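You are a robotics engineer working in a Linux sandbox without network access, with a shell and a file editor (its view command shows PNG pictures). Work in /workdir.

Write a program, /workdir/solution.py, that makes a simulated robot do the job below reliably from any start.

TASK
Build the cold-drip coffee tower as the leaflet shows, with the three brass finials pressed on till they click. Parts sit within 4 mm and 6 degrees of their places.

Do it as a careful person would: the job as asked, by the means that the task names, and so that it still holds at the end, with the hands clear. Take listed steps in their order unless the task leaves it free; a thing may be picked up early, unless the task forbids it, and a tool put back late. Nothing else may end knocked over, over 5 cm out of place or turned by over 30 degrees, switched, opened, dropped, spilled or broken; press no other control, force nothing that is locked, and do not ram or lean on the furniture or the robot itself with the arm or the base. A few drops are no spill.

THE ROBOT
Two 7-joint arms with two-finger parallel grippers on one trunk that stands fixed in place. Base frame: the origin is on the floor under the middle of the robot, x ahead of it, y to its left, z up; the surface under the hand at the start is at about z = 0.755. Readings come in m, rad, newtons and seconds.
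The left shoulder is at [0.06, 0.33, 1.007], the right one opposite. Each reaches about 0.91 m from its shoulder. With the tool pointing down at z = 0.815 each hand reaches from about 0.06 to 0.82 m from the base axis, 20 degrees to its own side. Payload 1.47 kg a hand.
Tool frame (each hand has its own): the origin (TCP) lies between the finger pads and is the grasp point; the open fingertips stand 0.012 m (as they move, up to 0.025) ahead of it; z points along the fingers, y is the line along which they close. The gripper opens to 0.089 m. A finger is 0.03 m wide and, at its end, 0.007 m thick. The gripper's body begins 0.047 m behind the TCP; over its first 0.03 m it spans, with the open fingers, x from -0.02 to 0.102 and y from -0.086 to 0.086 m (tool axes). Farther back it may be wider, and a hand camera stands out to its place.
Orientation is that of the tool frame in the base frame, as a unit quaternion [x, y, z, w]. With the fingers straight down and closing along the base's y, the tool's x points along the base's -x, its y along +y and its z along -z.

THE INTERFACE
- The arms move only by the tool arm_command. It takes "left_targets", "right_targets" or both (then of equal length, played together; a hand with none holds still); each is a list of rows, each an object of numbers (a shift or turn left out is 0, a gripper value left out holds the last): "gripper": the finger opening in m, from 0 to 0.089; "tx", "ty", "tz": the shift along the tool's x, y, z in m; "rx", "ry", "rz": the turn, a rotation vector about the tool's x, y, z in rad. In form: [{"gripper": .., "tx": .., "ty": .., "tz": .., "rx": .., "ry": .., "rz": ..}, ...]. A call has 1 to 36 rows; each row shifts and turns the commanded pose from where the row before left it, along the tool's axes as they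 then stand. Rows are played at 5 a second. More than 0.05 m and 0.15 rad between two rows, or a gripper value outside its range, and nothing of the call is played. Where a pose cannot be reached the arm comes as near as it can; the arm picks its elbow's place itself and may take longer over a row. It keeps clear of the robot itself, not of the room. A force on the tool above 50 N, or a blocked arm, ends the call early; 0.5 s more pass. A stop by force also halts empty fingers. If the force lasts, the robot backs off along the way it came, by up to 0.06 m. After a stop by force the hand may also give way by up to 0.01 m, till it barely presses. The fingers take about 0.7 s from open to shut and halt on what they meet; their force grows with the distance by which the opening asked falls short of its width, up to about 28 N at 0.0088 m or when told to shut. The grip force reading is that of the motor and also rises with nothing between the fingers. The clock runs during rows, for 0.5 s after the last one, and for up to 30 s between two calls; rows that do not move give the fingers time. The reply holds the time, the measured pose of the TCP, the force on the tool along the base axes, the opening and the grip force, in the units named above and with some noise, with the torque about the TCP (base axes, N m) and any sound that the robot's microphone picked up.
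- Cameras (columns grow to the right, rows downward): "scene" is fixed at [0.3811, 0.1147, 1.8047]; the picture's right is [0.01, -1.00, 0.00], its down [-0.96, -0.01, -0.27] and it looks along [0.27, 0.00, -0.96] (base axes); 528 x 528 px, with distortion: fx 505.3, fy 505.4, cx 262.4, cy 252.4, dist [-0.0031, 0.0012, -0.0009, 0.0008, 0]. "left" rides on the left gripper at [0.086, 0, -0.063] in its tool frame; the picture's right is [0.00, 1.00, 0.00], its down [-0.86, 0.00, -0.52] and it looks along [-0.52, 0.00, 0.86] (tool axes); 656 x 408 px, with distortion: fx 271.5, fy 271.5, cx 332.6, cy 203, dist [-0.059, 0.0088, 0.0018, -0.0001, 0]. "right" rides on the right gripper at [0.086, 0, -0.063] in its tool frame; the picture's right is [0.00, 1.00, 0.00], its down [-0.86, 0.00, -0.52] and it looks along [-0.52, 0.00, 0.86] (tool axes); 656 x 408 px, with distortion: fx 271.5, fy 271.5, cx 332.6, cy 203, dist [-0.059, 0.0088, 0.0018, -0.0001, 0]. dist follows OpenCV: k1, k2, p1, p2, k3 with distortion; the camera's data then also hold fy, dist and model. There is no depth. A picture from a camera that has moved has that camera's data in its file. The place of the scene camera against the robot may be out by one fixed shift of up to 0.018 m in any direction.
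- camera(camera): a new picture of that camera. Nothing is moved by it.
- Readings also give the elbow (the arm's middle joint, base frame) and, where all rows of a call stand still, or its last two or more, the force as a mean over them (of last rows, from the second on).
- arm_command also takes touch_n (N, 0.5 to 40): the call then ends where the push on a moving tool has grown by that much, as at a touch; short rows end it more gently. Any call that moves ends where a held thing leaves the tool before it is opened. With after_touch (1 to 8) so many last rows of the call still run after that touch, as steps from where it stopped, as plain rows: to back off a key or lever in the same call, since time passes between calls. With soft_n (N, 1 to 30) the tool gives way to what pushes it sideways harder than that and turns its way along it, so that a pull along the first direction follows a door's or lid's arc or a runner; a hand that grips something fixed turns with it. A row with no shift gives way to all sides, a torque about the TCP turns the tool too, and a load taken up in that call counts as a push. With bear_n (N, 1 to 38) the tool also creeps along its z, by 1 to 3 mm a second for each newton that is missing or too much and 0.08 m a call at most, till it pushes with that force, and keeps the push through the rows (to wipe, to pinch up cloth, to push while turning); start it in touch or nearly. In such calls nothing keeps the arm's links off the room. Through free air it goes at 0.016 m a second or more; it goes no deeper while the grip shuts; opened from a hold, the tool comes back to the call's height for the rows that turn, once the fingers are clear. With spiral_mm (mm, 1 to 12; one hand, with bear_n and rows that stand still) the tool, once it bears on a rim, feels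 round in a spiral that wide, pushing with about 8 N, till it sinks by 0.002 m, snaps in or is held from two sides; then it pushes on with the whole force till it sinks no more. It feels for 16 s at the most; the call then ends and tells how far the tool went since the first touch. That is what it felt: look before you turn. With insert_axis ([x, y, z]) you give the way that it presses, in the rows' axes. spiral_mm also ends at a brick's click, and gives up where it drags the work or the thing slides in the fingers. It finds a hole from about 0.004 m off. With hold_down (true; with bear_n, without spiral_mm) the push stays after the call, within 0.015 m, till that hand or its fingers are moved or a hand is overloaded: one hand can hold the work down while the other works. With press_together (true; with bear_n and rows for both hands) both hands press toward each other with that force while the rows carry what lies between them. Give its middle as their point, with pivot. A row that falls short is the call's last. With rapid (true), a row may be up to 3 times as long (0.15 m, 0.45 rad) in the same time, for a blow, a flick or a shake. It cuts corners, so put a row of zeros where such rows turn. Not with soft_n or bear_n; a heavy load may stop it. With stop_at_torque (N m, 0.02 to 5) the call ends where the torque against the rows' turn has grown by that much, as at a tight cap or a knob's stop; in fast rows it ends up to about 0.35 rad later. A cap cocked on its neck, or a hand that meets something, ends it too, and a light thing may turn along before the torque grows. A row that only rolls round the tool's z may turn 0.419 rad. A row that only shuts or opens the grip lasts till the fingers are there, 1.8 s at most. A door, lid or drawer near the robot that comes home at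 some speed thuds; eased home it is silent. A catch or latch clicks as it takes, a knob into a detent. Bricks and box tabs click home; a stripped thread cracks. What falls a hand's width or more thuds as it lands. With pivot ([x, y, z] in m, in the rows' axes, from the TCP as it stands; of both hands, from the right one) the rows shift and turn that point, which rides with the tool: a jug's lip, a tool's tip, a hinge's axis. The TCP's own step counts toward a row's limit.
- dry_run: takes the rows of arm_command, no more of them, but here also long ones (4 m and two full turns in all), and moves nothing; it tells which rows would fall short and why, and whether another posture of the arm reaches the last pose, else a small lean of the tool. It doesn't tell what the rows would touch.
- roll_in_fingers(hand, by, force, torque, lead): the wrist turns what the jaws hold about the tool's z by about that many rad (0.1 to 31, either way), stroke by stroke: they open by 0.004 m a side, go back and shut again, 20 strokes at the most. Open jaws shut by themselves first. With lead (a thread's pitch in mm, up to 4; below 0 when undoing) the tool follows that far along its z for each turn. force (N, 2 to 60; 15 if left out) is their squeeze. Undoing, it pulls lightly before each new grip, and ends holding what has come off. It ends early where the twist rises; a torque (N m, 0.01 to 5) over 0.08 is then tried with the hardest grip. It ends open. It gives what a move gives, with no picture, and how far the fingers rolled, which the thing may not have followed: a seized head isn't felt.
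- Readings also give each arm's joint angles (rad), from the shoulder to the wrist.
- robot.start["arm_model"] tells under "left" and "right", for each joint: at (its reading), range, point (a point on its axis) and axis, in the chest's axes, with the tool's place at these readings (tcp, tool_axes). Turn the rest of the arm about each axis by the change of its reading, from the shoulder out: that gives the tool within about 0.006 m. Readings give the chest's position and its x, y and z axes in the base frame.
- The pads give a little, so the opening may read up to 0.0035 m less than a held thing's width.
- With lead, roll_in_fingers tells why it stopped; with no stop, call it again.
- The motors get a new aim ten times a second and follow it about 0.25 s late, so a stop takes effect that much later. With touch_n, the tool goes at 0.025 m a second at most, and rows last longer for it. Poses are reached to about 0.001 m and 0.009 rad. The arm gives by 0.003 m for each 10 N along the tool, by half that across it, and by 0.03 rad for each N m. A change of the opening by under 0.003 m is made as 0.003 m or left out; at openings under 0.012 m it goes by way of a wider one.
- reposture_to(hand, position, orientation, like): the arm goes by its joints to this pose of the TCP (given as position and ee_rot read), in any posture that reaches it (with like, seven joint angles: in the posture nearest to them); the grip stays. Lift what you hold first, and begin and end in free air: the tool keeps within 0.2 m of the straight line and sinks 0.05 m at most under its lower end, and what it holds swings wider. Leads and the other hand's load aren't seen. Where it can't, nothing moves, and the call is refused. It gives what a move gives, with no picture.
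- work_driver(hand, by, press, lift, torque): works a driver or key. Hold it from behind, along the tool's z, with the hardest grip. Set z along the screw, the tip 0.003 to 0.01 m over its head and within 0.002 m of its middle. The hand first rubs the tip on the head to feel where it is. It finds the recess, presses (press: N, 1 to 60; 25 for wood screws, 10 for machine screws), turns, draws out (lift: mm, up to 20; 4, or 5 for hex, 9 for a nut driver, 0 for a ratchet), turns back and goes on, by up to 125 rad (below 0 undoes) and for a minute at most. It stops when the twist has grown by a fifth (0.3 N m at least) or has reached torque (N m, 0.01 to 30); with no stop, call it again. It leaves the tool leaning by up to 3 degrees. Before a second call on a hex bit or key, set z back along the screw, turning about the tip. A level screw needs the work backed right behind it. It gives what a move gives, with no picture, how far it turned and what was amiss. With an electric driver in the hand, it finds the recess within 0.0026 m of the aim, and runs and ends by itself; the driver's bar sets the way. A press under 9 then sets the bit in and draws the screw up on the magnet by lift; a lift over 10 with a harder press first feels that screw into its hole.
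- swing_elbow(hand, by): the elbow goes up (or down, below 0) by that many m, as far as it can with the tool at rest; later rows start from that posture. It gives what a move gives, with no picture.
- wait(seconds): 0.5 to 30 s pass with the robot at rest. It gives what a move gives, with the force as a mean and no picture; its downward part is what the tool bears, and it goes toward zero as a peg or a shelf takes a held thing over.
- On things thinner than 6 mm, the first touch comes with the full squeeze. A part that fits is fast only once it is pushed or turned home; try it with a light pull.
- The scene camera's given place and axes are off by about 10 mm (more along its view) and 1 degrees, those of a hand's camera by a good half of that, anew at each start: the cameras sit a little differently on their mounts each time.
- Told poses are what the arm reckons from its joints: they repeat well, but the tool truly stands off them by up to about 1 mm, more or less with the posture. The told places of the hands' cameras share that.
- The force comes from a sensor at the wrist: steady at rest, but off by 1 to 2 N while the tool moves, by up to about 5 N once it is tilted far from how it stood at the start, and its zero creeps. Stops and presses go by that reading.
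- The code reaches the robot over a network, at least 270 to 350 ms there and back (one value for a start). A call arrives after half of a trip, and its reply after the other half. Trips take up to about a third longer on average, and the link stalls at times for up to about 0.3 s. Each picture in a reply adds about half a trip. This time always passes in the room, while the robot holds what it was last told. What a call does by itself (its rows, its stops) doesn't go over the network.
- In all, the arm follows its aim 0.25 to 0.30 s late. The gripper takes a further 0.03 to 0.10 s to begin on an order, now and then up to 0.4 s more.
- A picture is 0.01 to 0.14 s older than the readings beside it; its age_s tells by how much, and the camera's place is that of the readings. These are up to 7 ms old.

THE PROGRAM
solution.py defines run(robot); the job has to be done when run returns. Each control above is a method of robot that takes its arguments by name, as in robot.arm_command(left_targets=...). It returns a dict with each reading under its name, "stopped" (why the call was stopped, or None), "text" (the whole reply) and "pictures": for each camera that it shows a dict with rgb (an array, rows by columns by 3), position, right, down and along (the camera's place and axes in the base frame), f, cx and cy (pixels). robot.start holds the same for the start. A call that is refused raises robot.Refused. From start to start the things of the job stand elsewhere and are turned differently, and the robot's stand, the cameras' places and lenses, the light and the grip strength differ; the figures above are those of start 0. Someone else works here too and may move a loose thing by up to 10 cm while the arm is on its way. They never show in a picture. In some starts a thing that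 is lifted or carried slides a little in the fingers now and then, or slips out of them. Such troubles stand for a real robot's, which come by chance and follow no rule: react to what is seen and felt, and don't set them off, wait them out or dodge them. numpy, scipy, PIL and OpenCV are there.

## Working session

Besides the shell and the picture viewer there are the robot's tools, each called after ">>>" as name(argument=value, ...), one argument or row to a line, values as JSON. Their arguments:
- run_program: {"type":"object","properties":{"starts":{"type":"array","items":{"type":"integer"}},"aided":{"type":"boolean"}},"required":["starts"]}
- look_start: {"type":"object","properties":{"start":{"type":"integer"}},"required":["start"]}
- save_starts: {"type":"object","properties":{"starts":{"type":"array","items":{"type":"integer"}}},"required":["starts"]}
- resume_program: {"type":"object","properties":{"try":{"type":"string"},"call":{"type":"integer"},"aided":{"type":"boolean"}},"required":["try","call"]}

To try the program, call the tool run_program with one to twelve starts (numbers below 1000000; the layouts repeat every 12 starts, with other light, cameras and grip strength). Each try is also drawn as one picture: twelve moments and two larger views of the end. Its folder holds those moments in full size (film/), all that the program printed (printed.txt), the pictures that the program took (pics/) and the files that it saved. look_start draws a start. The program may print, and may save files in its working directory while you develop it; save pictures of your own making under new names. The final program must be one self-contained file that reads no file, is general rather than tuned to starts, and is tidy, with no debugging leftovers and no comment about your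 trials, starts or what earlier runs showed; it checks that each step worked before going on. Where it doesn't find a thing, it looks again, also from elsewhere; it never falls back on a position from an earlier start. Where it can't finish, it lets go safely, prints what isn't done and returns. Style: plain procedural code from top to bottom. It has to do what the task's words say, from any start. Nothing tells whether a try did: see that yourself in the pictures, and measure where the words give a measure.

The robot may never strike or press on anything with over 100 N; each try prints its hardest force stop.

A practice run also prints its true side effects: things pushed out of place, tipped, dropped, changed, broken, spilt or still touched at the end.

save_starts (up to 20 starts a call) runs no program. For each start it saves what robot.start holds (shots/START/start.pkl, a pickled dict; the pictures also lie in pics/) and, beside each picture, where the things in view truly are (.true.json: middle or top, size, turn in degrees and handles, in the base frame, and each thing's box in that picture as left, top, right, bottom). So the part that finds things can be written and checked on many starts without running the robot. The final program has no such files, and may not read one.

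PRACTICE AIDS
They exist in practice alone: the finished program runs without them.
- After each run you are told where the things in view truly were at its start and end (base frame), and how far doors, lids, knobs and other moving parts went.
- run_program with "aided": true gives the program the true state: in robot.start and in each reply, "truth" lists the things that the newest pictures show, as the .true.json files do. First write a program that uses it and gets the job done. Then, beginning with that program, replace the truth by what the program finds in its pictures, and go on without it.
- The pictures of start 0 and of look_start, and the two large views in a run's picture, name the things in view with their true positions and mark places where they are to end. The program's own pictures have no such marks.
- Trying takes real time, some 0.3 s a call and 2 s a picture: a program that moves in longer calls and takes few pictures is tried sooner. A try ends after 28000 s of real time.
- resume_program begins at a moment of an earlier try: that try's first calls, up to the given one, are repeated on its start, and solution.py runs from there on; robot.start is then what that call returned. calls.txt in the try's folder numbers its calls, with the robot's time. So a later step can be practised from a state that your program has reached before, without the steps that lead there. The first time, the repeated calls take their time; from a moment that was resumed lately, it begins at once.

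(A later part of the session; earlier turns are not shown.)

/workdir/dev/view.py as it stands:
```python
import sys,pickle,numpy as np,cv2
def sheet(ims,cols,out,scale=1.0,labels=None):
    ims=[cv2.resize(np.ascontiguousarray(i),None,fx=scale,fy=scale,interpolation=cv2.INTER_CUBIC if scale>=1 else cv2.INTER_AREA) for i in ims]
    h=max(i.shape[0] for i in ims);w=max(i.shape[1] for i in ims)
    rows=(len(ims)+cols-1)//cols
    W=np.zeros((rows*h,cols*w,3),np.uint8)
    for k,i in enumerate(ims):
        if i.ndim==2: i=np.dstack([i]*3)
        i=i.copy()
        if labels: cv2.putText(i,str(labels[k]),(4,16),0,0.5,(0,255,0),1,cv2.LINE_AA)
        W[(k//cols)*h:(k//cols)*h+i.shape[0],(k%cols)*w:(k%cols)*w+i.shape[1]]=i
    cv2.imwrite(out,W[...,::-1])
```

View /workdir/v/a.png

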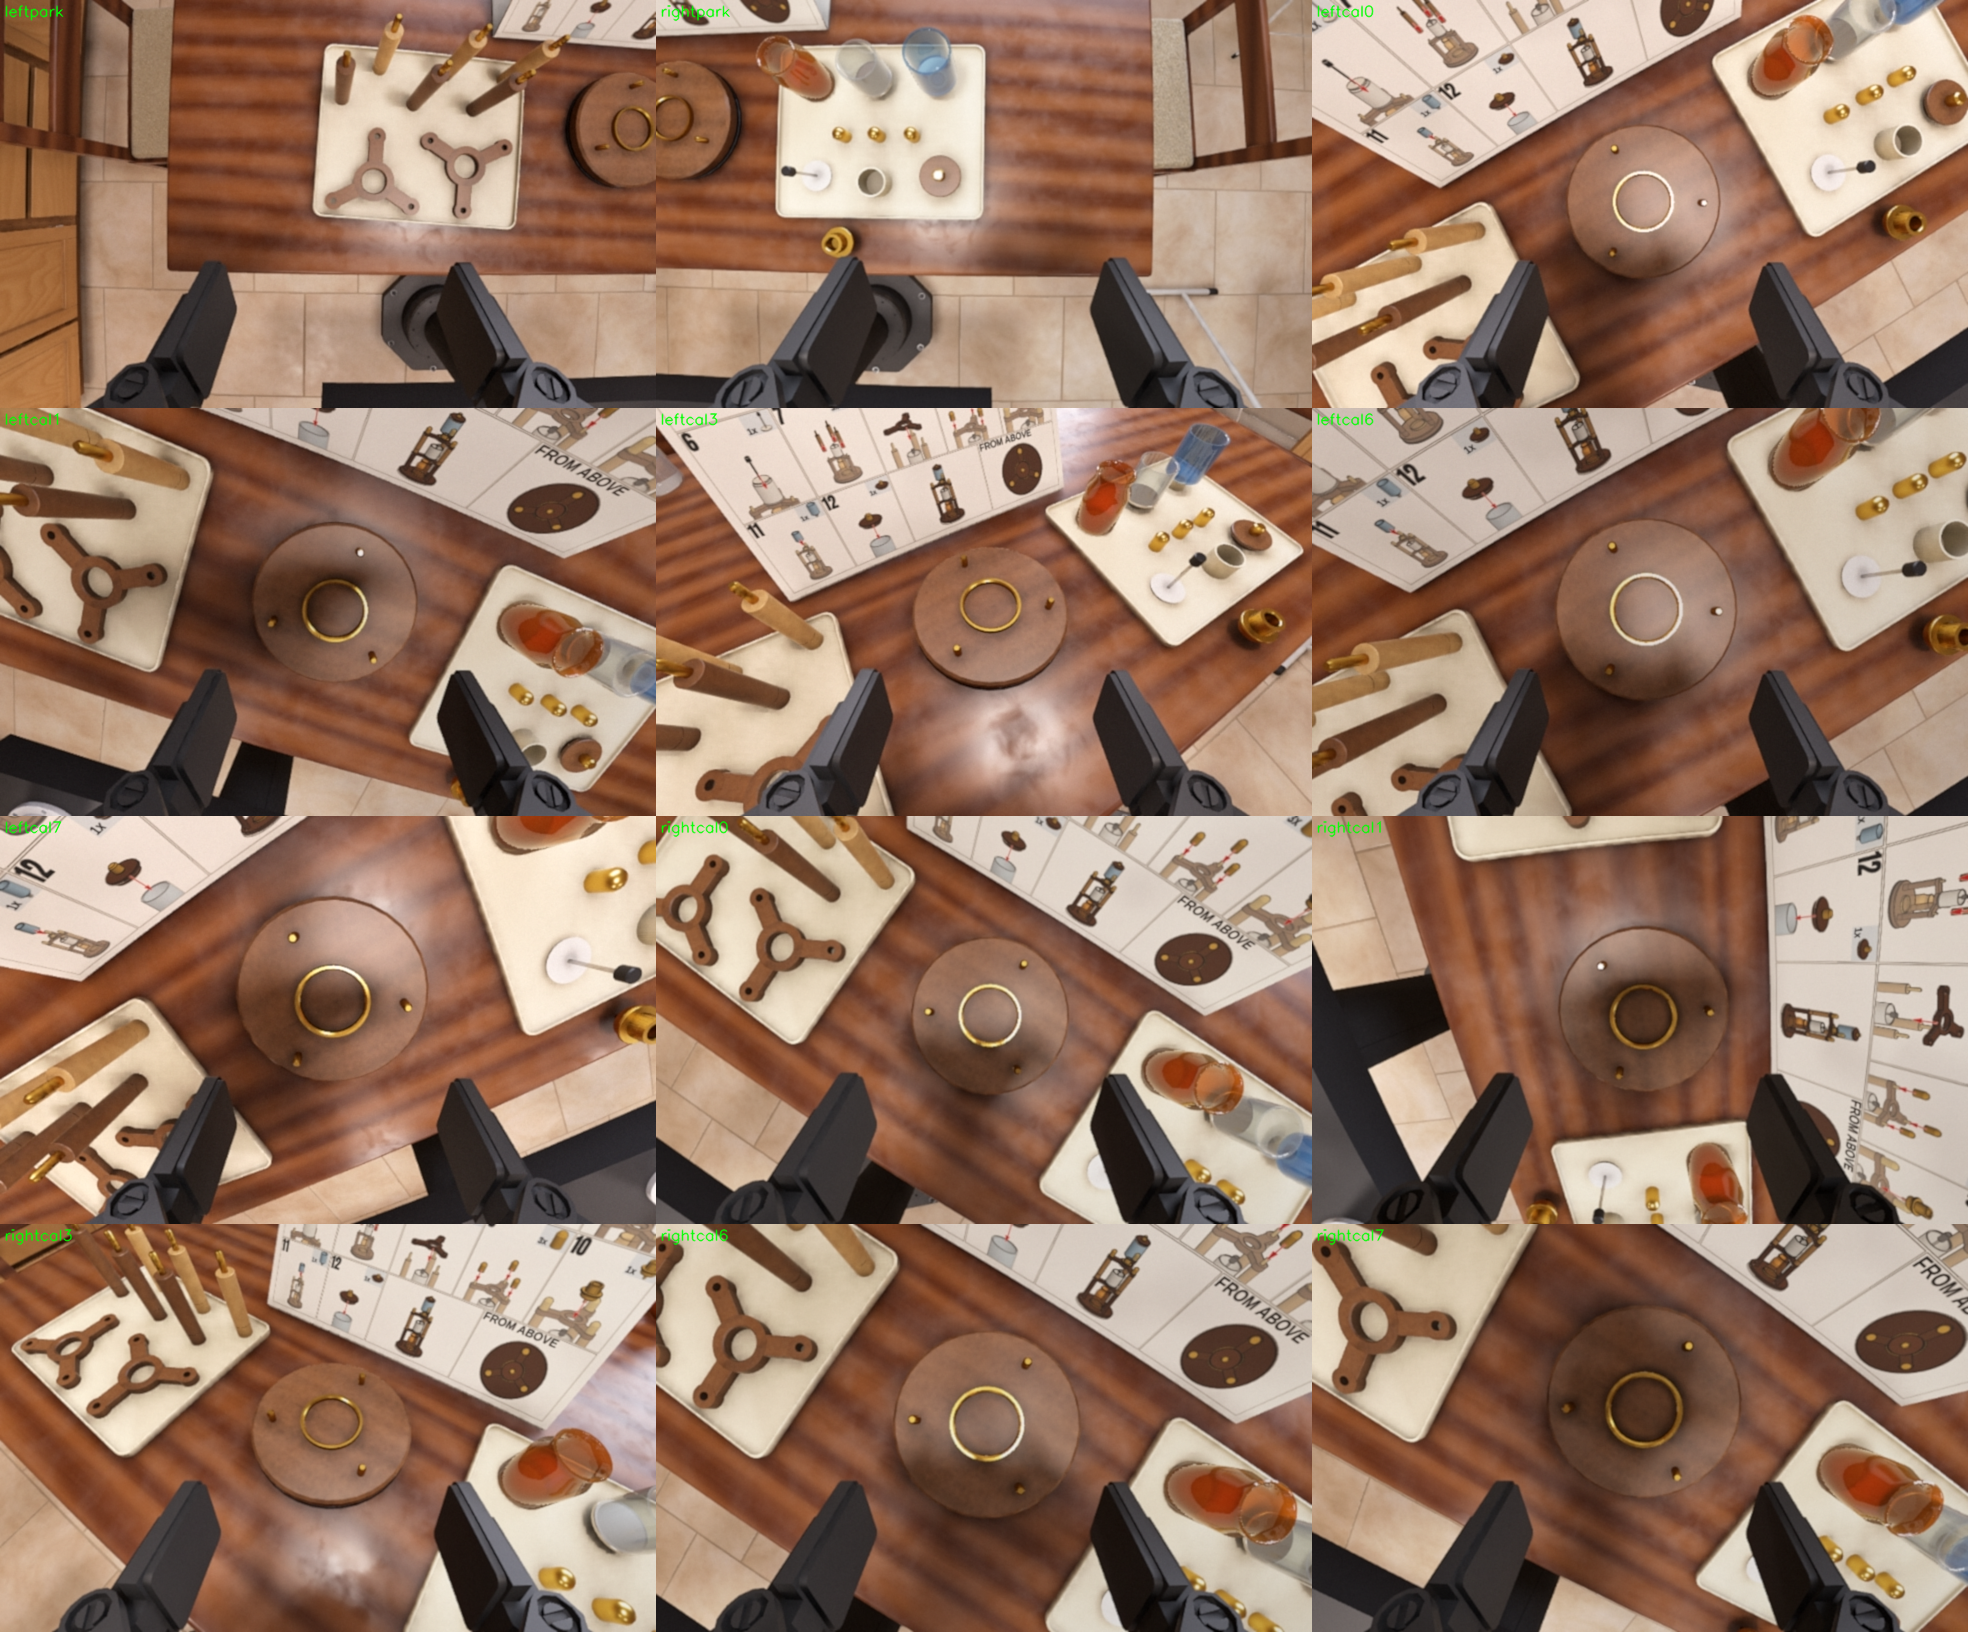

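View /workdir/v/b.png

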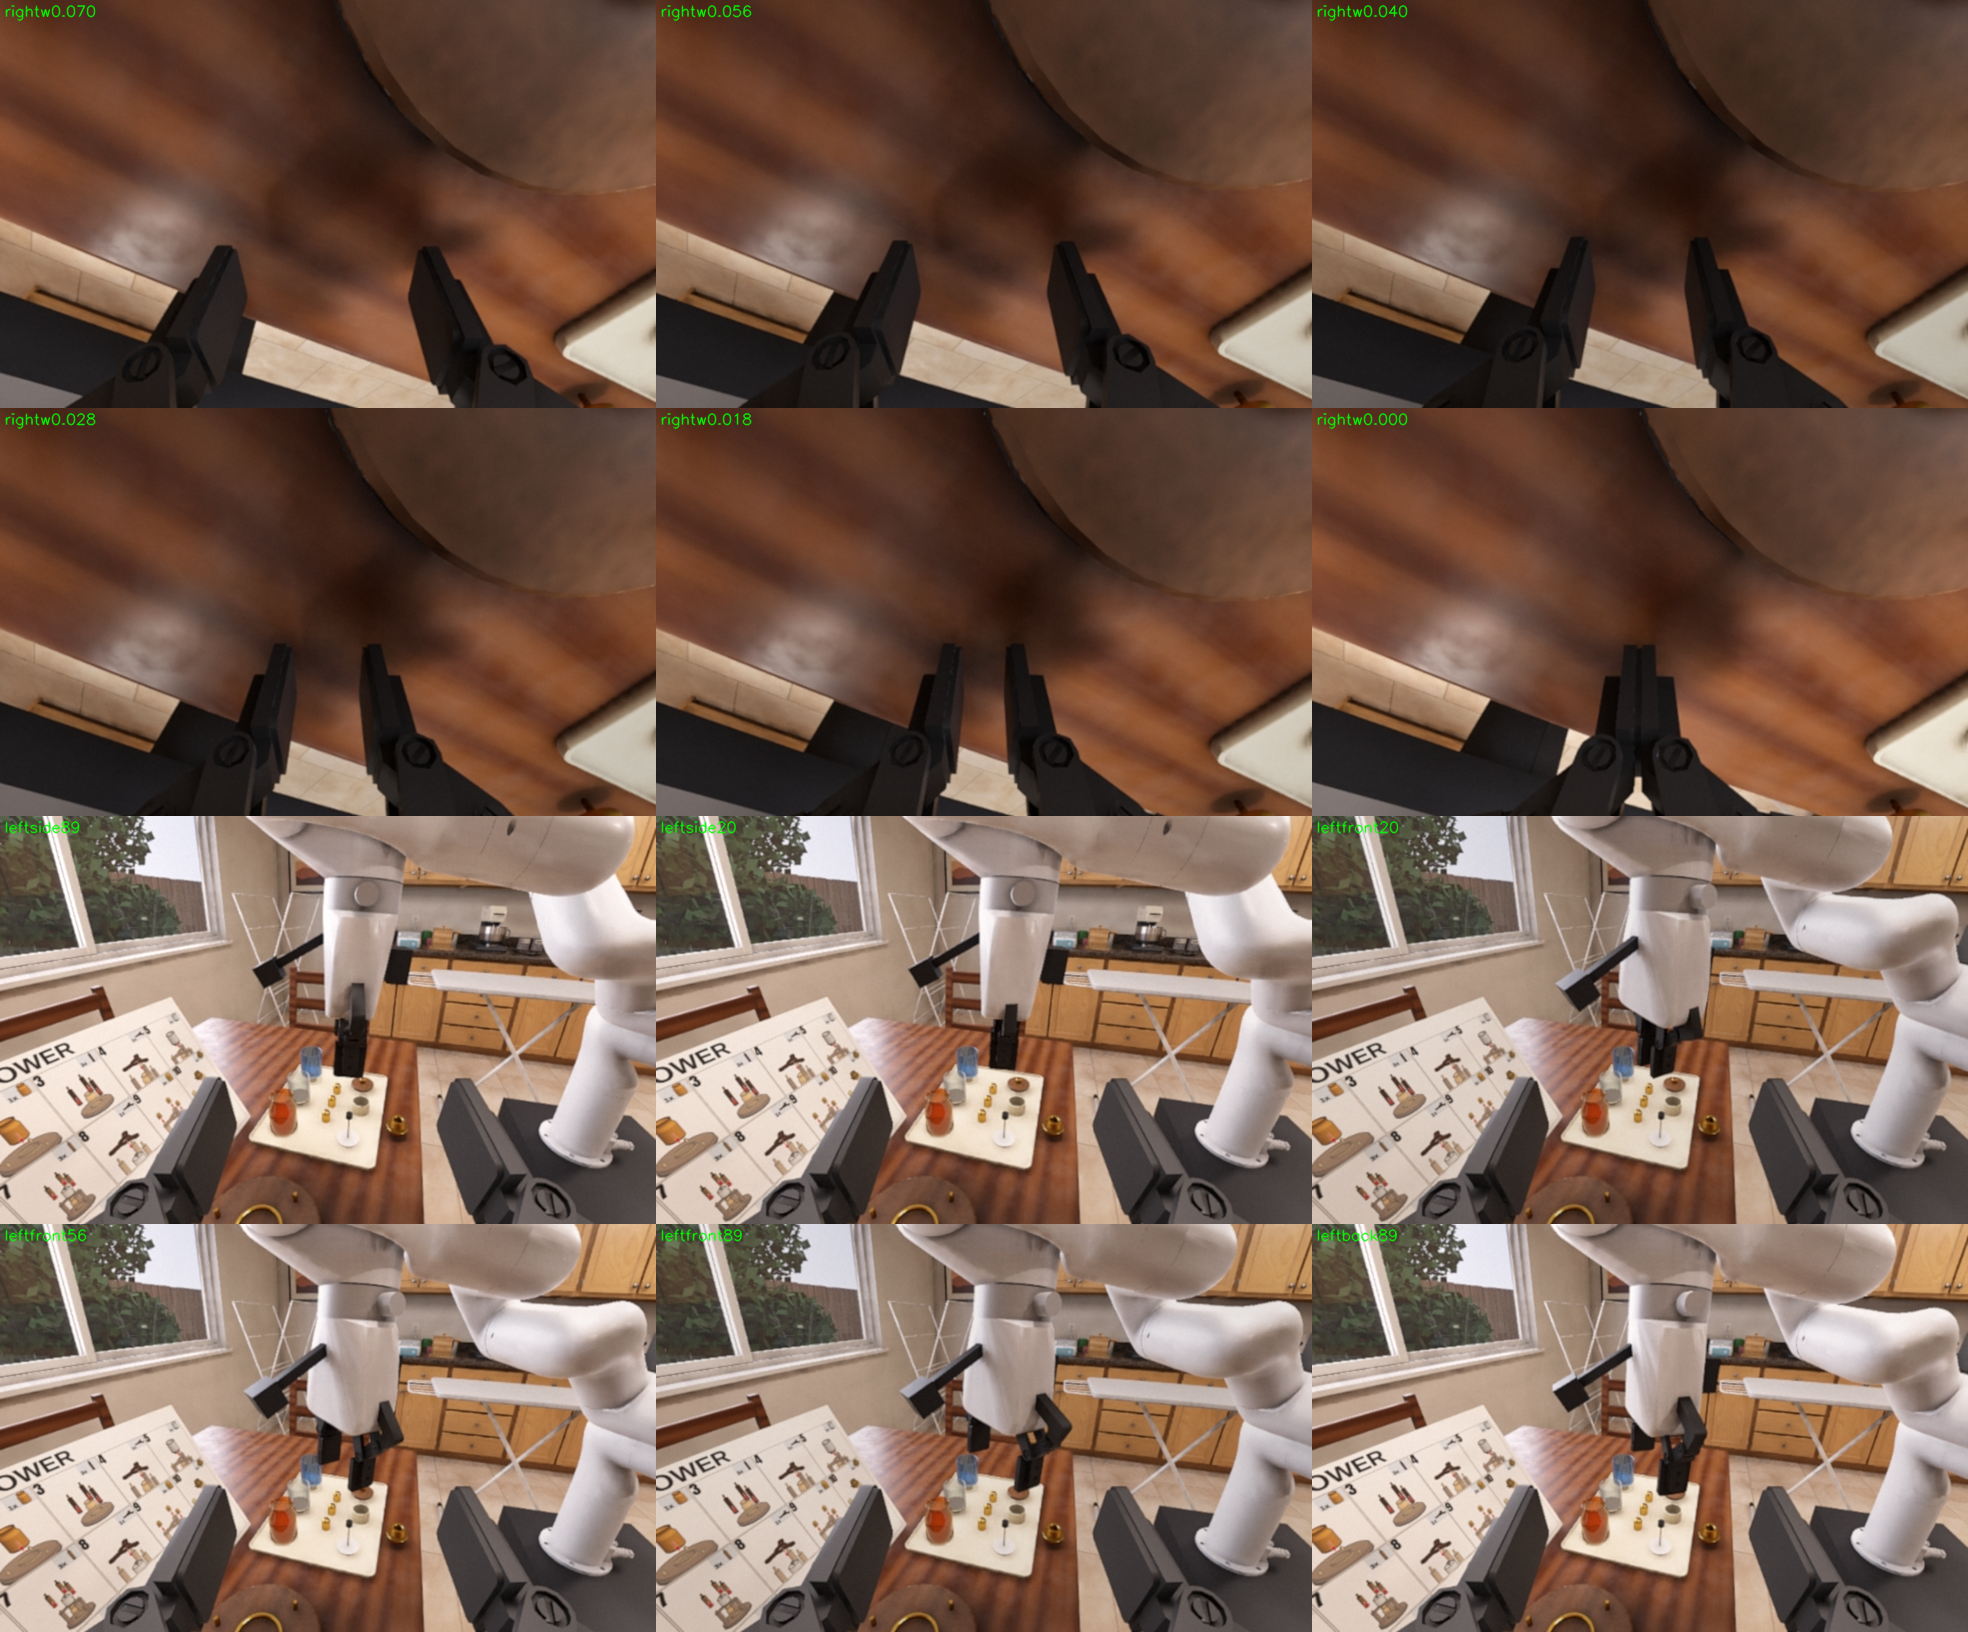

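```bash
cd /workdir; cat > dev/ba0.py <<'EOF'
import sys,pickle,numpy as np,cv2,time
from scipy.spatial.transform import Rotation as Rot
from scipy.optimize import least_squares
def camRT(pic):
    R=np.column_stack([pic['right'],pic['down'],pic['along']]); u,s,vt=np.linalg.svd(R); return u@vt,np.array(pic['position'],float)
def K(pic): return np.array([[pic['f'],0,pic['cx']],[0,pic['fy'],pic['cy']],[0,0,1.]])
def undist(pic,uv): return cv2.undistortPointsIter(np.asarray(uv,float).reshape(-1,1,2),K(pic),np.asarray(pic['dist'],float),None,None,(3,30,1e-8)).reshape(-1,2)
def feats(pic):
    g=cv2.cvtColor(pic['rgb'],cv2.COLOR_RGB2GRAY)
    sift=cv2.SIFT_create(contrastThreshold=0.02,enable_precise_upscale=True)
    k,d=sift.detectAndCompute(g,None)
    uv=np.array([x.pt for x in k]); return uv,undist(pic,uv),d
def match(pics):
    F=[feats(p) for p in pics]; out=[]
    bf=cv2.BFMatcher()
    for i in range(len(pics)):
        for j in range(i+1,len(pics)):
            m=[a for a,b in bf.knnMatch(F[i][2],F[j][2],k=2) if a.distance<0.7*b.distance]
            for a in m:
                if np.linalg.norm(F[i][0][a.queryIdx]-F[j][0][a.trainIdx])<3: continue
                out.append((i,j,*F[i][1][a.queryIdx],*F[j][1][a.trainIdx]))
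    return np.array(out)
def fixed(pic,x):
    R,c=camRT(pic); return R@Rot.from_rotvec(x[3:6]).as_matrix(), c+R@x[:3]
def epi(x,pics,M):
    RC=[fixed(p,x) for p in pics]; R=np.array([a for a,b in RC]); C=np.array([b for a,b in RC])
    i=M[:,0].astype(int); j=M[:,1].astype(int)
    a=np.einsum('nij,nj->ni',R[i],np.c_[M[:,2:4],np.ones(len(M))]); b=np.einsum('nij,nj->ni',R[j],np.c_[M[:,4:6],np.ones(len(M))])
    t=C[j]-C[i]
    na=np.cross(t,b); nb=np.cross(t,a)
    e=(a*na).sum(1)
    ga=np.einsum('nji,nj->ni',R[i],na)[:,:2]; gb=np.einsum('nji,nj->ni',R[j],nb)[:,:2]
    return 271.5*e/np.sqrt((ga**2).sum(1)+(gb**2).sum(1))
def calib(pics):
    M=match(pics); x=np.zeros(6)
    for s in [3,1,0.4]:
        r=least_squares(lambda x:epi(x,pics,M),x,loss='cauchy',f_scale=s,x_scale=[1e-3]*3+[3e-3]*3); x=r.x
    e=epi(x,pics,M); k=abs(e)<1
    return x,len(M),k.sum(),np.std(e[k])
if __name__=='__main__':
    P=pickle.load(open('runs/004_start2/pics.pkl','rb'))
    for p in P:
        h=p['cam']
        if h=='scene': continue
        R,c=camRT(p['pic']); Rt=Rot.from_quat(p['read'][h+'_ee_rot']).as_matrix(); pt=np.array(p['read'][h+'_position'])
        print(h,p['tag'],np.round(Rt.T@(c-pt)*1000,2),np.round((Rt.T@R)[:,2],4),np.round((Rt.T@R)[:,0],4))
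    for h in ['left','right']:
        pics=[p['pic'] for p in P if p['cam']==h and p['tag'][:3] in('cal',)]
        for sub in [range(10),[0,1,2,3,4],[5,6,7,8,9],[0,1,2,7],[0,4,5,8,9]]:
            t=time.time();x,n,k,s=calib([pics[i] for i in sub]); print(h,list(sub),np.round(x[:3]*1000,2),np.round(x[3:]*1000,1),n,k,round(s,3),round(time.time()-t,1))
EOF
python3 dev/ba0.py
```

```text
left park [ 86.54   0.4  -63.77] [-0.5172  0.0013  0.8559] [ 1.0e-04  1.0e+00 -1.4e-03]
right park [ 87.4   -0.5  -63.25] [-5.175e-01  3.000e-04  8.557e-01] [1.e-03 1.e+00 2.e-04]
left cal0 [ 86.69  -0.21 -63.49] [-0.5177  0.0012  0.8555] [ 2.e-03  1.e+00 -2.e-04]
left cal1 [ 86.07   0.37 -63.84] [-5.159e-01  4.000e-04  8.567e-01] [-6.e-04  1.e+00 -8.e-04]
left cal2 [ 86.71   0.1  -63.31] [-0.517   0.0018  0.856 ] [ 3.0e-04  1.0e+00 -1.9e-03]
left cal3 [ 87.2    0.97 -63.03] [-5.172e-01  6.000e-04  8.559e-01] [ 4.e-04  1.e+00 -5.e-04]
left cal4 [ 86.21   0.98 -64.18] [-5.181e-01  1.000e-04  8.553e-01] [ 1.e-04  1.e+00 -0.e+00]
left cal5 [ 87.51   0.49 -63.  ] [-0.5179  0.001   0.8554] [ 9.e-04  1.e+00 -6.e-04]
left cal6 [ 86.95   0.28 -63.71] [-0.5168  0.0011  0.8561] [-3.0e-04  1.0e+00 -1.4e-03]
left cal7 [ 86.51   0.45 -64.26] [-5.158e-01  4.000e-04  8.567e-01] [-5.e-04  1.e+00 -8.e-04]
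left cal8 [ 86.02   0.38 -63.96] [-5.161e-01 -8.000e-04  8.566e-01] [-2.2e-03  1.0e+00 -4.0e-04]
left cal9 [ 8.66e+01  7.00e-02 -6.38e+01] [-0.5163  0.002   0.8564] [ 0.0014  1.     -0.0015]
right cal0 [ 86.11   0.25 -63.51] [-0.5171  0.0011  0.8559] [-0.0022  1.     -0.0026]
right cal1 [ 8.732e+01  8.000e-02 -6.378e+01] [-0.5164  0.0011  0.8564] [-7.0e-04  1.0e+00 -1.7e-03]
right cal2 [ 86.3   -1.38 -63.58] [-0.517   0.0015  0.856 ] [ 0.001   1.     -0.0011]
right cal3 [ 8.743e+01  6.000e-02 -6.270e+01] [-0.5178  0.0013  0.8555] [ 8.e-04  1.e+00 -1.e-03]
right cal4 [ 8.751e+01  5.000e-02 -6.304e+01] [-5.166e-01  4.000e-04  8.562e-01] [-9.0e-04  1.0e+00 -1.1e-03]
right cal5 [ 87.15  -1.04 -63.42] [-0.5172  0.0024  0.8558] [-3.e-04  1.e+00 -3.e-03]
right cal6 [ 87.21  -1.01 -62.92] [-5.166e-01 -8.000e-04  8.562e-01] [4.0e-04 1.0e+00 1.1e-03]
right cal7 [ 87.37  -1.18 -63.9 ] [-5.159e-01  3.000e-04  8.566e-01] [7.e-04 1.e+00 1.e-04]
right cal8 [ 87.31  -0.13 -63.2 ] [-5.186e-01 -7.000e-04  8.550e-01] [-1.8e-03  1.0e+00 -3.0e-04]
right cal9 [ 87.11  -0.99 -63.47] [-0.5164  0.001   0.8563] [ 9.e-04  1.e+00 -6.e-04]
right w0.089 [ 87.18  -0.63 -63.92] [-0.517  0.     0.856] [1.1e-03 1.0e+00 6.0e-04]
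right w0.070 [ 87.21  -0.72 -63.72] [-5.169e-01  6.000e-04  8.560e-01] [ 0.0012  1.     -0.    ]
right w0.056 [ 87.26  -0.5  -63.7 ] [-0.5169  0.0011  0.856 ] [-1.0e-04  1.0e+00 -1.4e-03]
right w0.040 [ 86.87  -0.62 -63.5 ] [-5.167e-01  6.000e-04  8.562e-01] [-3.e-04  1.e+00 -8.e-04]
right w0.028 [ 87.06  -0.52 -63.7 ] [-5.168e-01  3.000e-04  8.561e-01] [-4.e-04  1.e+00 -6.e-04]
right w0.018 [ 87.09  -0.6  -63.9 ] [-5.164e-01  2.000e-04  8.563e-01] [-2.e-04  1.e+00 -4.e-04]
right w0.000 [ 87.12  -0.47 -63.8 ] [-0.5163  0.      0.8564] [-3.e-04  1.e+00 -2.e-04]
left side89 [ 87.24   0.34 -62.55] [-0.5172 -0.0016  0.8559] [-5.0e-04  1.0e+00  1.6e-03]
left side20 [ 87.15   0.44 -62.59] [-0.5173 -0.0017  0.8558] [-6.0e-04  1.0e+00  1.6e-03]
left front20 [ 87.12   0.24 -62.75] [-5.166e-01 -1.000e-04  8.562e-01] [6.e-04 1.e+00 5.e-04]
left front56 [ 87.15   0.44 -62.59] [-0.5173 -0.0016  0.8558] [-6.0e-04  1.0e+00  1.5e-03]
left front89 [ 87.15   0.44 -62.59] [-0.5173 -0.0017  0.8558] [-6.0e-04  1.0e+00  1.6e-03]
left back89 [ 87.1    0.27 -62.66] [-5.166e-01 -1.000e-04  8.562e-01] [6.e-04 1.e+00 5.e-04]
left [0, 1, 2, 3, 4, 5, 6, 7, 8, 9] [-1.99 -0.55 -6.16] [-10.3   4.4  -2.5] 5910 4054 0.374 1.1
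left [0, 1, 2, 3, 4] [ -0.13  -2.09 -13.08] [-13.7  -0.4  -1.9] 1471 1039 0.367 0.4
left [5, 6, 7, 8, 9] [-2.9  -0.24  3.05] [ -9.8   8.2 -10.4] 1029 662 0.35 0.4
left [0, 1, 2, 7] [-2.08 -0.7  -3.22] [-10.7   5.7 -11.3] 644 426 0.346 0.3
left [0, 4, 5, 8, 9] [-2.24 -0.39 -6.05] [-10.3   4.4  -0.3] 1480 1037 0.365 0.4
right [0, 1, 2, 3, 4, 5, 6, 7, 8, 9] [2.39 3.46 6.41] [ 0.1  1.8 -5.8] 6537 4687 0.334 1.1
right [0, 1, 2, 3, 4] [2.09 3.39 6.14] [ 0.2  1.9 -3. ] 1640 1310 0.29 0.5
right [5, 6, 7, 8, 9] [5.18 2.26 2.53] [-2.9 -2.2 -9.1] 1728 1248 0.313 0.5
right [0, 1, 2, 7] [2.25 3.34 6.99] [ 0.1  2.1 -8.6] 679 467 0.308 0.3
right [0, 4, 5, 8, 9] [2.84 3.75 6.05] [ 1.6  1.7 -7.1] 1757 1279 0.305 0.4
```

```bash
cd /workdir; cat > dev/t1.py <<'EOF'
import sys; sys.path.insert(0,'dev')
from ba0 import *
np.set_printoptions(suppress=True,linewidth=200)
P=pickle.load(open('runs/004_start2/pics.pkl','rb'))+pickle.load(open('runs/003_start2/pics.pkl','rb'))
for h in ['left','right']:
    A=[];b=[];tags=[]
    for p in P:
        if p['cam']!=h: continue
        R,c=camRT(p['pic']); Rt=Rot.from_quat(p['read'][h+'_ee_rot']).as_matrix(); pt=np.array(p['read'][h+'_position'])
        a=0.5432
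        Rt=R@np.array([[0,1,0],[-np.cos(a),0,-np.sin(a)],[-np.sin(a),0,np.cos(a)]])
        A.append(np.c_[Rt,np.eye(3)]); b.append(c-pt); tags.append((p['tag'],pt))
    x=np.linalg.lstsq(np.vstack(A),np.hstack(b),rcond=None)[0]; print(h,np.round(x*1000,2))
    for a,bb,t in zip(A,b,tags): print('  ',t,np.round((bb-a@x)*1000,2), np.round((bb-a[:,:3]@[.0865,0,-.0635])*1000,2))
for i in range(12):
    s=pickle.load(open(f'shots/{i}/start.pkl','rb'))
    print(i,[np.round((s['pictures'][h]['position']-s[h+'_position'])*1000,1) for h in('left','right')],s['pictures']['left']['cx'],s['pictures']['left']['dist'])
EOF
python3 dev/t1.py
```

```text
left [ 86.29   0.05 -63.03  -0.17  -0.43   0.81]
   ('park', array([0.4501, 0.4501, 1.0503])) [-0.04 -0.02 -0.04] [-0.14 -0.49  0.26]
   ('cal0', array([0.5694, 0.0262, 0.977 ])) [ 0.2   0.49 -0.17] [ 0.07 -0.02  0.13]
   ('cal1', array([0.6161, 0.0112, 0.9611])) [-0.03  0.01 -0.17] [-0.26 -0.48  0.13]
   ('cal2', array([ 0.6082, -0.0033,  0.9617])) [ 0.02  0.08 -0.42] [-0.2  -0.28 -0.12]
   ('cal3', array([0.4914, 0.075 , 0.9317])) [ 0.03 -0.64 -0.03] [ 0.1  -1.26  0.36]
   ('cal4', array([0.5311, 0.014 , 0.9295])) [-0.94 -0.4  -0.04] [-0.93 -0.9   0.29]
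   ('cal5', array([0.5619, 0.0707, 0.9299])) [ 0.14 -0.52  0.06] [ 0.04 -1.12  0.39]
   ('cal6', array([0.571 , 0.0276, 0.9302])) [0.21 0.06 0.11] [ 0.07 -0.44  0.41]
   ('cal7', array([0.6044, 0.0068, 0.9292])) [0.05 0.03 0.35] [-0.25 -0.38  0.66]
   ('cal8', array([0.6051, 0.0059, 0.9311])) [ 0.01  0.07 -0.01] [-0.23 -0.47  0.3 ]
   ('cal9', array([0.6067, 0.0093, 0.9295])) [-0.1   0.25 -0.05] [-0.29 -0.05  0.26]
   ('side89', array([0.4742, 0.1191, 1.1039])) [0.1  0.11 0.18] [ 0.02 -0.81  0.86]
   ('side20', array([0.4742, 0.1191, 1.104 ])) [0.   0.12 0.07] [-0.08 -0.8   0.76]
   ('front20', array([0.4742, 0.119 , 1.104 ])) [0.   0.22 0.07] [-0.08 -0.7   0.76]
   ('front56', array([0.4742, 0.1191, 1.104 ])) [0.   0.12 0.07] [-0.08 -0.8   0.76]
   ('front89', array([0.4742, 0.1191, 1.104 ])) [0.   0.12 0.07] [-0.08 -0.8   0.76]
   ('back89', array([0.4742, 0.1191, 1.104 ])) [0.   0.12 0.08] [-0.08 -0.8   0.76]
   ('br1', array([0.5501, 0.2736, 0.8606])) [-0.23  0.04  0.15] [-0.18 -0.34  0.49]
   ('post1', array([0.5686, 0.2439, 0.8706])) [ 0.28 -0.03 -0.11] [ 0.57 -0.41  0.47]
   ('post2', array([0.6292, 0.2445, 0.9303])) [ 0.29 -0.24 -0.19] [ 0.34 -0.62  0.15]
right [ 86.13   0.01 -63.15   0.51   0.92   0.69]
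   ('park', array([ 0.451 , -0.4499,  1.05  ])) [ 0.46 -0.48  0.08] [0.83 0.43 0.28]
   ('cal0', array([ 0.5705, -0.0127,  0.9776])) [-0.58 -1.22 -0.38] [-0.19 -0.38 -0.19]
   ('cal1', array([0.6073, 0.0161, 0.9606])) [-0.24  0.09  0.19] [0.24 0.75 0.44]
   ('cal2', array([0.6164, 0.0036, 0.961 ])) [-0.09  0.23 -0.21] [0.17 1.22 0.04]
   ('cal3', array([ 0.4926, -0.0621,  0.932 ])) [ 0.37 -0.58  0.2 ] [0.99 0.39 0.39]
   ('cal4', array([ 0.5641, -0.0574,  0.9302])) [ 0.11 -0.03  0.21] [0.62 0.87 0.39]
   ('cal5', array([ 0.5305, -0.0017,  0.9297])) [-0.13  0.02  0.24] [0.36 0.92 0.41]
   ('cal6', array([ 0.5721, -0.0153,  0.9304])) [-0.15  0.55 -0.34] [ 0.25  1.39 -0.15]
   ('cal7', array([ 0.5916, -0.0018,  0.9299])) [-0.2   0.61  0.33] [0.11 1.38 0.57]
   ('cal8', array([ 0.5915, -0.0013,  0.9303])) [ 0.09 -0.14 -0.16] [0.4  0.62 0.08]
   ('cal9', array([ 0.5907, -0.0022,  0.9301])) [-0.22  0.3  -0.13] [0.08 1.07 0.11]
   ('w0.089', array([0.4549, 0.0067, 0.7895])) [0.07 0.13 0.09] [0.27 0.84 0.43]
   ('w0.070', array([0.4556, 0.0078, 0.7895])) [ 0.08  0.18 -0.11] [0.28 0.9  0.22]
   ('w0.056', array([0.4553, 0.0061, 0.7898])) [ 0.22  0.04 -0.13] [0.42 0.76 0.2 ]
   ('w0.040', array([0.4554, 0.0076, 0.79  ])) [-0.19 -0.01 -0.35] [ 0.01  0.71 -0.02]
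   ('w0.028', array([0.4556, 0.0069, 0.79  ])) [ 0.02  0.01 -0.14] [0.21 0.73 0.19]
   ('w0.018', array([0.4562, 0.0072, 0.7896])) [0.01 0.12 0.02] [0.21 0.84 0.35]
   ('w0.000', array([0.4559, 0.007 , 0.7901])) [ 0.11  0.04 -0.09] [0.31 0.76 0.24]
   ('leaf1', array([ 0.5865, -0.0726,  1.02  ])) [ 0.09 -0.27  0.12] [1.08 0.66 0.63]
   ('leaf2', array([ 0.666 , -0.0933,  0.9797])) [-0.3   0.12  0.36] [0.69 1.05 0.86]
   ('leaf3', array([0.666 , 0.087 , 0.9801])) [0.31 0.15 0.09] [1.3  1.08 0.59]
   ('base1', array([0.586 , 0.0067, 0.8595])) [0.06 0.37 0.37] [0.95 1.3  0.71]
   ('base2', array([0.5056, 0.0077, 0.8306])) [ 0.33 -0.25  0.15] [1.32 0.68 0.65]
   ('noz1', array([ 0.4321, -0.2464,  0.8406])) [-0.24 -0.28 -0.22] [0.64 0.65 0.12]
   ('noz2', array([ 0.3821, -0.2473,  0.8098])) [ 0.03 -0.16 -0.21] [1.05 0.77 0.4 ]
   ('tray1', array([ 0.5052, -0.2959,  0.8798])) [-0.03  0.6   0.15] [0.86 1.53 0.48]
   ('tray2', array([ 0.6053, -0.2941,  0.8896])) [-0.03 -0.3   0.14] [0.86 0.63 0.47]
   ('tray3', array([ 0.5548, -0.2943,  0.8699])) [ 0.04  0.15 -0.26] [1.06 1.08 0.35]
0 [array([-86.1,   0.4,  63.8]), array([-86.7,  -0.8,  63.9])] 332.6 [-0.059   0.0088  0.0018 -0.0001  0.    ]
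1 [array([-86. ,   0. ,  63.8]), array([-86.7,  -0.9,  63.7])] 332.6 [-0.059   0.0088  0.0018 -0.0001  0.    ]
2 [array([-86.2,  -0.2,  64. ]), array([-85.4,   1.1,  63.8])] 332.6 [-0.059   0.0088  0.0018 -0.0001  0.    ]
3 [array([-86. ,  -0.4,  63.7]), array([-86.2,   0.8,  63.6])] 332.6 [-0.059   0.0088  0.0018 -0.0001  0.    ]
4 [array([-85.9,   0. ,  63.8]), array([-86.9,   0.6,  63.9])] 332.6 [-0.059   0.0088  0.0018 -0.0001  0.    ]
5 [array([-85.8,   0.5,  63. ]), array([-86. ,  -0.6,  63.4])] 332.6 [-0.059   0.0088  0.0018 -0.0001  0.    ]
6 [array([-86.7,  -0.2,  63.9]), array([-85.3,  -0.2,  63.6])] 332.6 [-0.059   0.0088  0.0018 -0.0001  0.    ]
7 [array([-86.3,   0. ,  63.7]), array([-85.5,   0. ,  63.5])] 332.6 [-0.059   0.0088  0.0018 -0.0001  0.    ]
8 [array([-85.8,  -0.2,  64. ]), array([-86.6,   0.7,  63.6])] 332.6 [-0.059   0.0088  0.0018 -0.0001  0.    ]
9 [array([-86.1,   0. ,  63.7]), array([-85.9,  -0.7,  63.3])] 332.6 [-0.059   0.0088  0.0018 -0.0001  0.    ]
10 [array([-86. ,  -0.1,  63.4]), array([-86.3,   1. ,  63.6])] 332.6 [-0.059   0.0088  0.0018 -0.0001  0.    ]
11 [array([-85.7,  -0.2,  64. ]), array([-86.7,   0.8,  63.4])] 332.6 [-0.059   0.0088  0.0018 -0.0001  0.    ]
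```

```bash
cd /workdir; cat > dev/meas.py <<'EOF'
import sys; sys.path.insert(0,'dev')
from ba0 import *
from view import sheet
np.set_printoptions(suppress=True,linewidth=200)
def proj(pic,R,c,P):
    q=(np.asarray(P)-c)@R; x=q[...,0]/q[...,2]; y=q[...,1]/q[...,2]; k1,k2,p1,p2,k3=pic['dist']; r=x*x+y*y; g=1+r*(k1+r*(k2+r*k3))
    return np.stack([pic['f']*(x*g+2*p1*x*y+p2*(r+2*x*x))+pic['cx'],pic['fy']*(y*g+p1*(r+2*y*y)+2*p2*x*y)+pic['cy']],-1)
def unproj(pic,R,c,o,u,v,ur,vr,ppm=8,grid=5):
    a=np.arange(ur[0],ur[1],1/ppm); b=np.arange(vr[1],vr[0],-1/ppm)
    P=np.array(o)+(a[None,:,None]*np.array(u)+b[:,None,None]*np.array(v))/1000
    uv=proj(pic,R,c,P).astype(np.float32)
    im=cv2.remap(pic['rgb'],uv[...,0],uv[...,1],cv2.INTER_CUBIC); g=im.copy()
    for t in range(-300,300,grid):
        col=(0,255,0) if t%(2*grid)==0 else (0,160,255)
        if ur[0]<=t<ur[1]:
            X=int((t-ur[0])*ppm); cv2.line(g,(X,0),(X,im.shape[0]),col,1)
        if vr[0]<t<=vr[1]:
            Y=int((vr[1]-t)*ppm); cv2.line(g,(0,Y),(im.shape[1],Y),col,1)
    im=cv2.addWeighted(im,0.7,g,0.3,0)
    for t in range(-300,300,2*grid):
        if ur[0]<=t<ur[1]: cv2.putText(im,str(t),(int((t-ur[0])*ppm)+2,im.shape[0]-4),0,0.4,(0,255,255),1)
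        if vr[0]<t<=vr[1]: cv2.putText(im,str(t),(2,int((vr[1]-t)*ppm)-2),0,0.4,(0,255,255),1)
    return im
def side(pic,x,o,ur,vr,ppm=8):
    R,c=fixed(pic,x); d=np.array(o)-c; d[2]=0; d/=np.linalg.norm(d)
    return unproj(pic,R,c,o,[d[1],-d[0],0],[0,0,1],ur,vr,ppm)
def top(pic,x,o,r,ppm=8):
    R,c=fixed(pic,x); return unproj(pic,R,c,o,[0,-1,0],[1,0,0],(-r,r),(-r,r),ppm)
X={'right':np.array([2.39,3.46,6.41,0.1,1.8,-5.8])/1000,'left':np.array([-1.99,-0.55,-6.16,-10.3,4.4,-2.5])/1000}
if __name__=='__main__':
    P=pickle.load(open('runs/004_start2/pics.pkl','rb'))+pickle.load(open('runs/003_start2/pics.pkl','rb'))
    d={(p['cam'],p['tag']):p for p in P}
    g=lambda h,t:(d[h,t]['pic'],X[h])
    sheet([side(*g('right','noz2'),[0.432,-0.247,0.755],(-30,30),(-5,50),8),
           side(*g('right','tray3'),[0.66,-0.2,0.76],(-35,35),(-15,100),6),
           side(*g('right','tray3'),[0.66,-0.29,0.76],(-35,35),(-15,100),6),
           side(*g('right','tray3'),[0.66,-0.38,0.76],(-35,35),(-15,100),6),
           side(*g('right','noz2'),[0.525,-0.205,0.76],(-35,35),(-15,100),6),
           side(*g('right','noz1'),[0.582,-0.245,0.76],(-20,20),(-15,40),10),
           side(*g('left','post1'),[0.629,0.244,0.76],(-35,35),(-10,130),5),
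           side(*g('right','base2'),[0.606,0.007,0.755],(-90,0),(-10,60),5),
           ],4,'v/a.png')
    p=d['left','side20']; R,c=fixed(p['pic'],X['left']); Rt=Rot.from_quat(p['read']['right_ee_rot']).as_matrix()
    a=unproj(p['pic'],R,c,p['read']['right_position'],Rt[:,0],-Rt[:,2],(-100,120),(-40,260),3,10)
    sheet([a,top(*g('left','br1'),[0.5443,0.2586,0.77],85,5),top(*g('right','cal6'),[0.606,0.007,0.78],95,4.5)],3,'v/b.png')
EOF
python3 dev/meas.py
```

```text
(no output)
```

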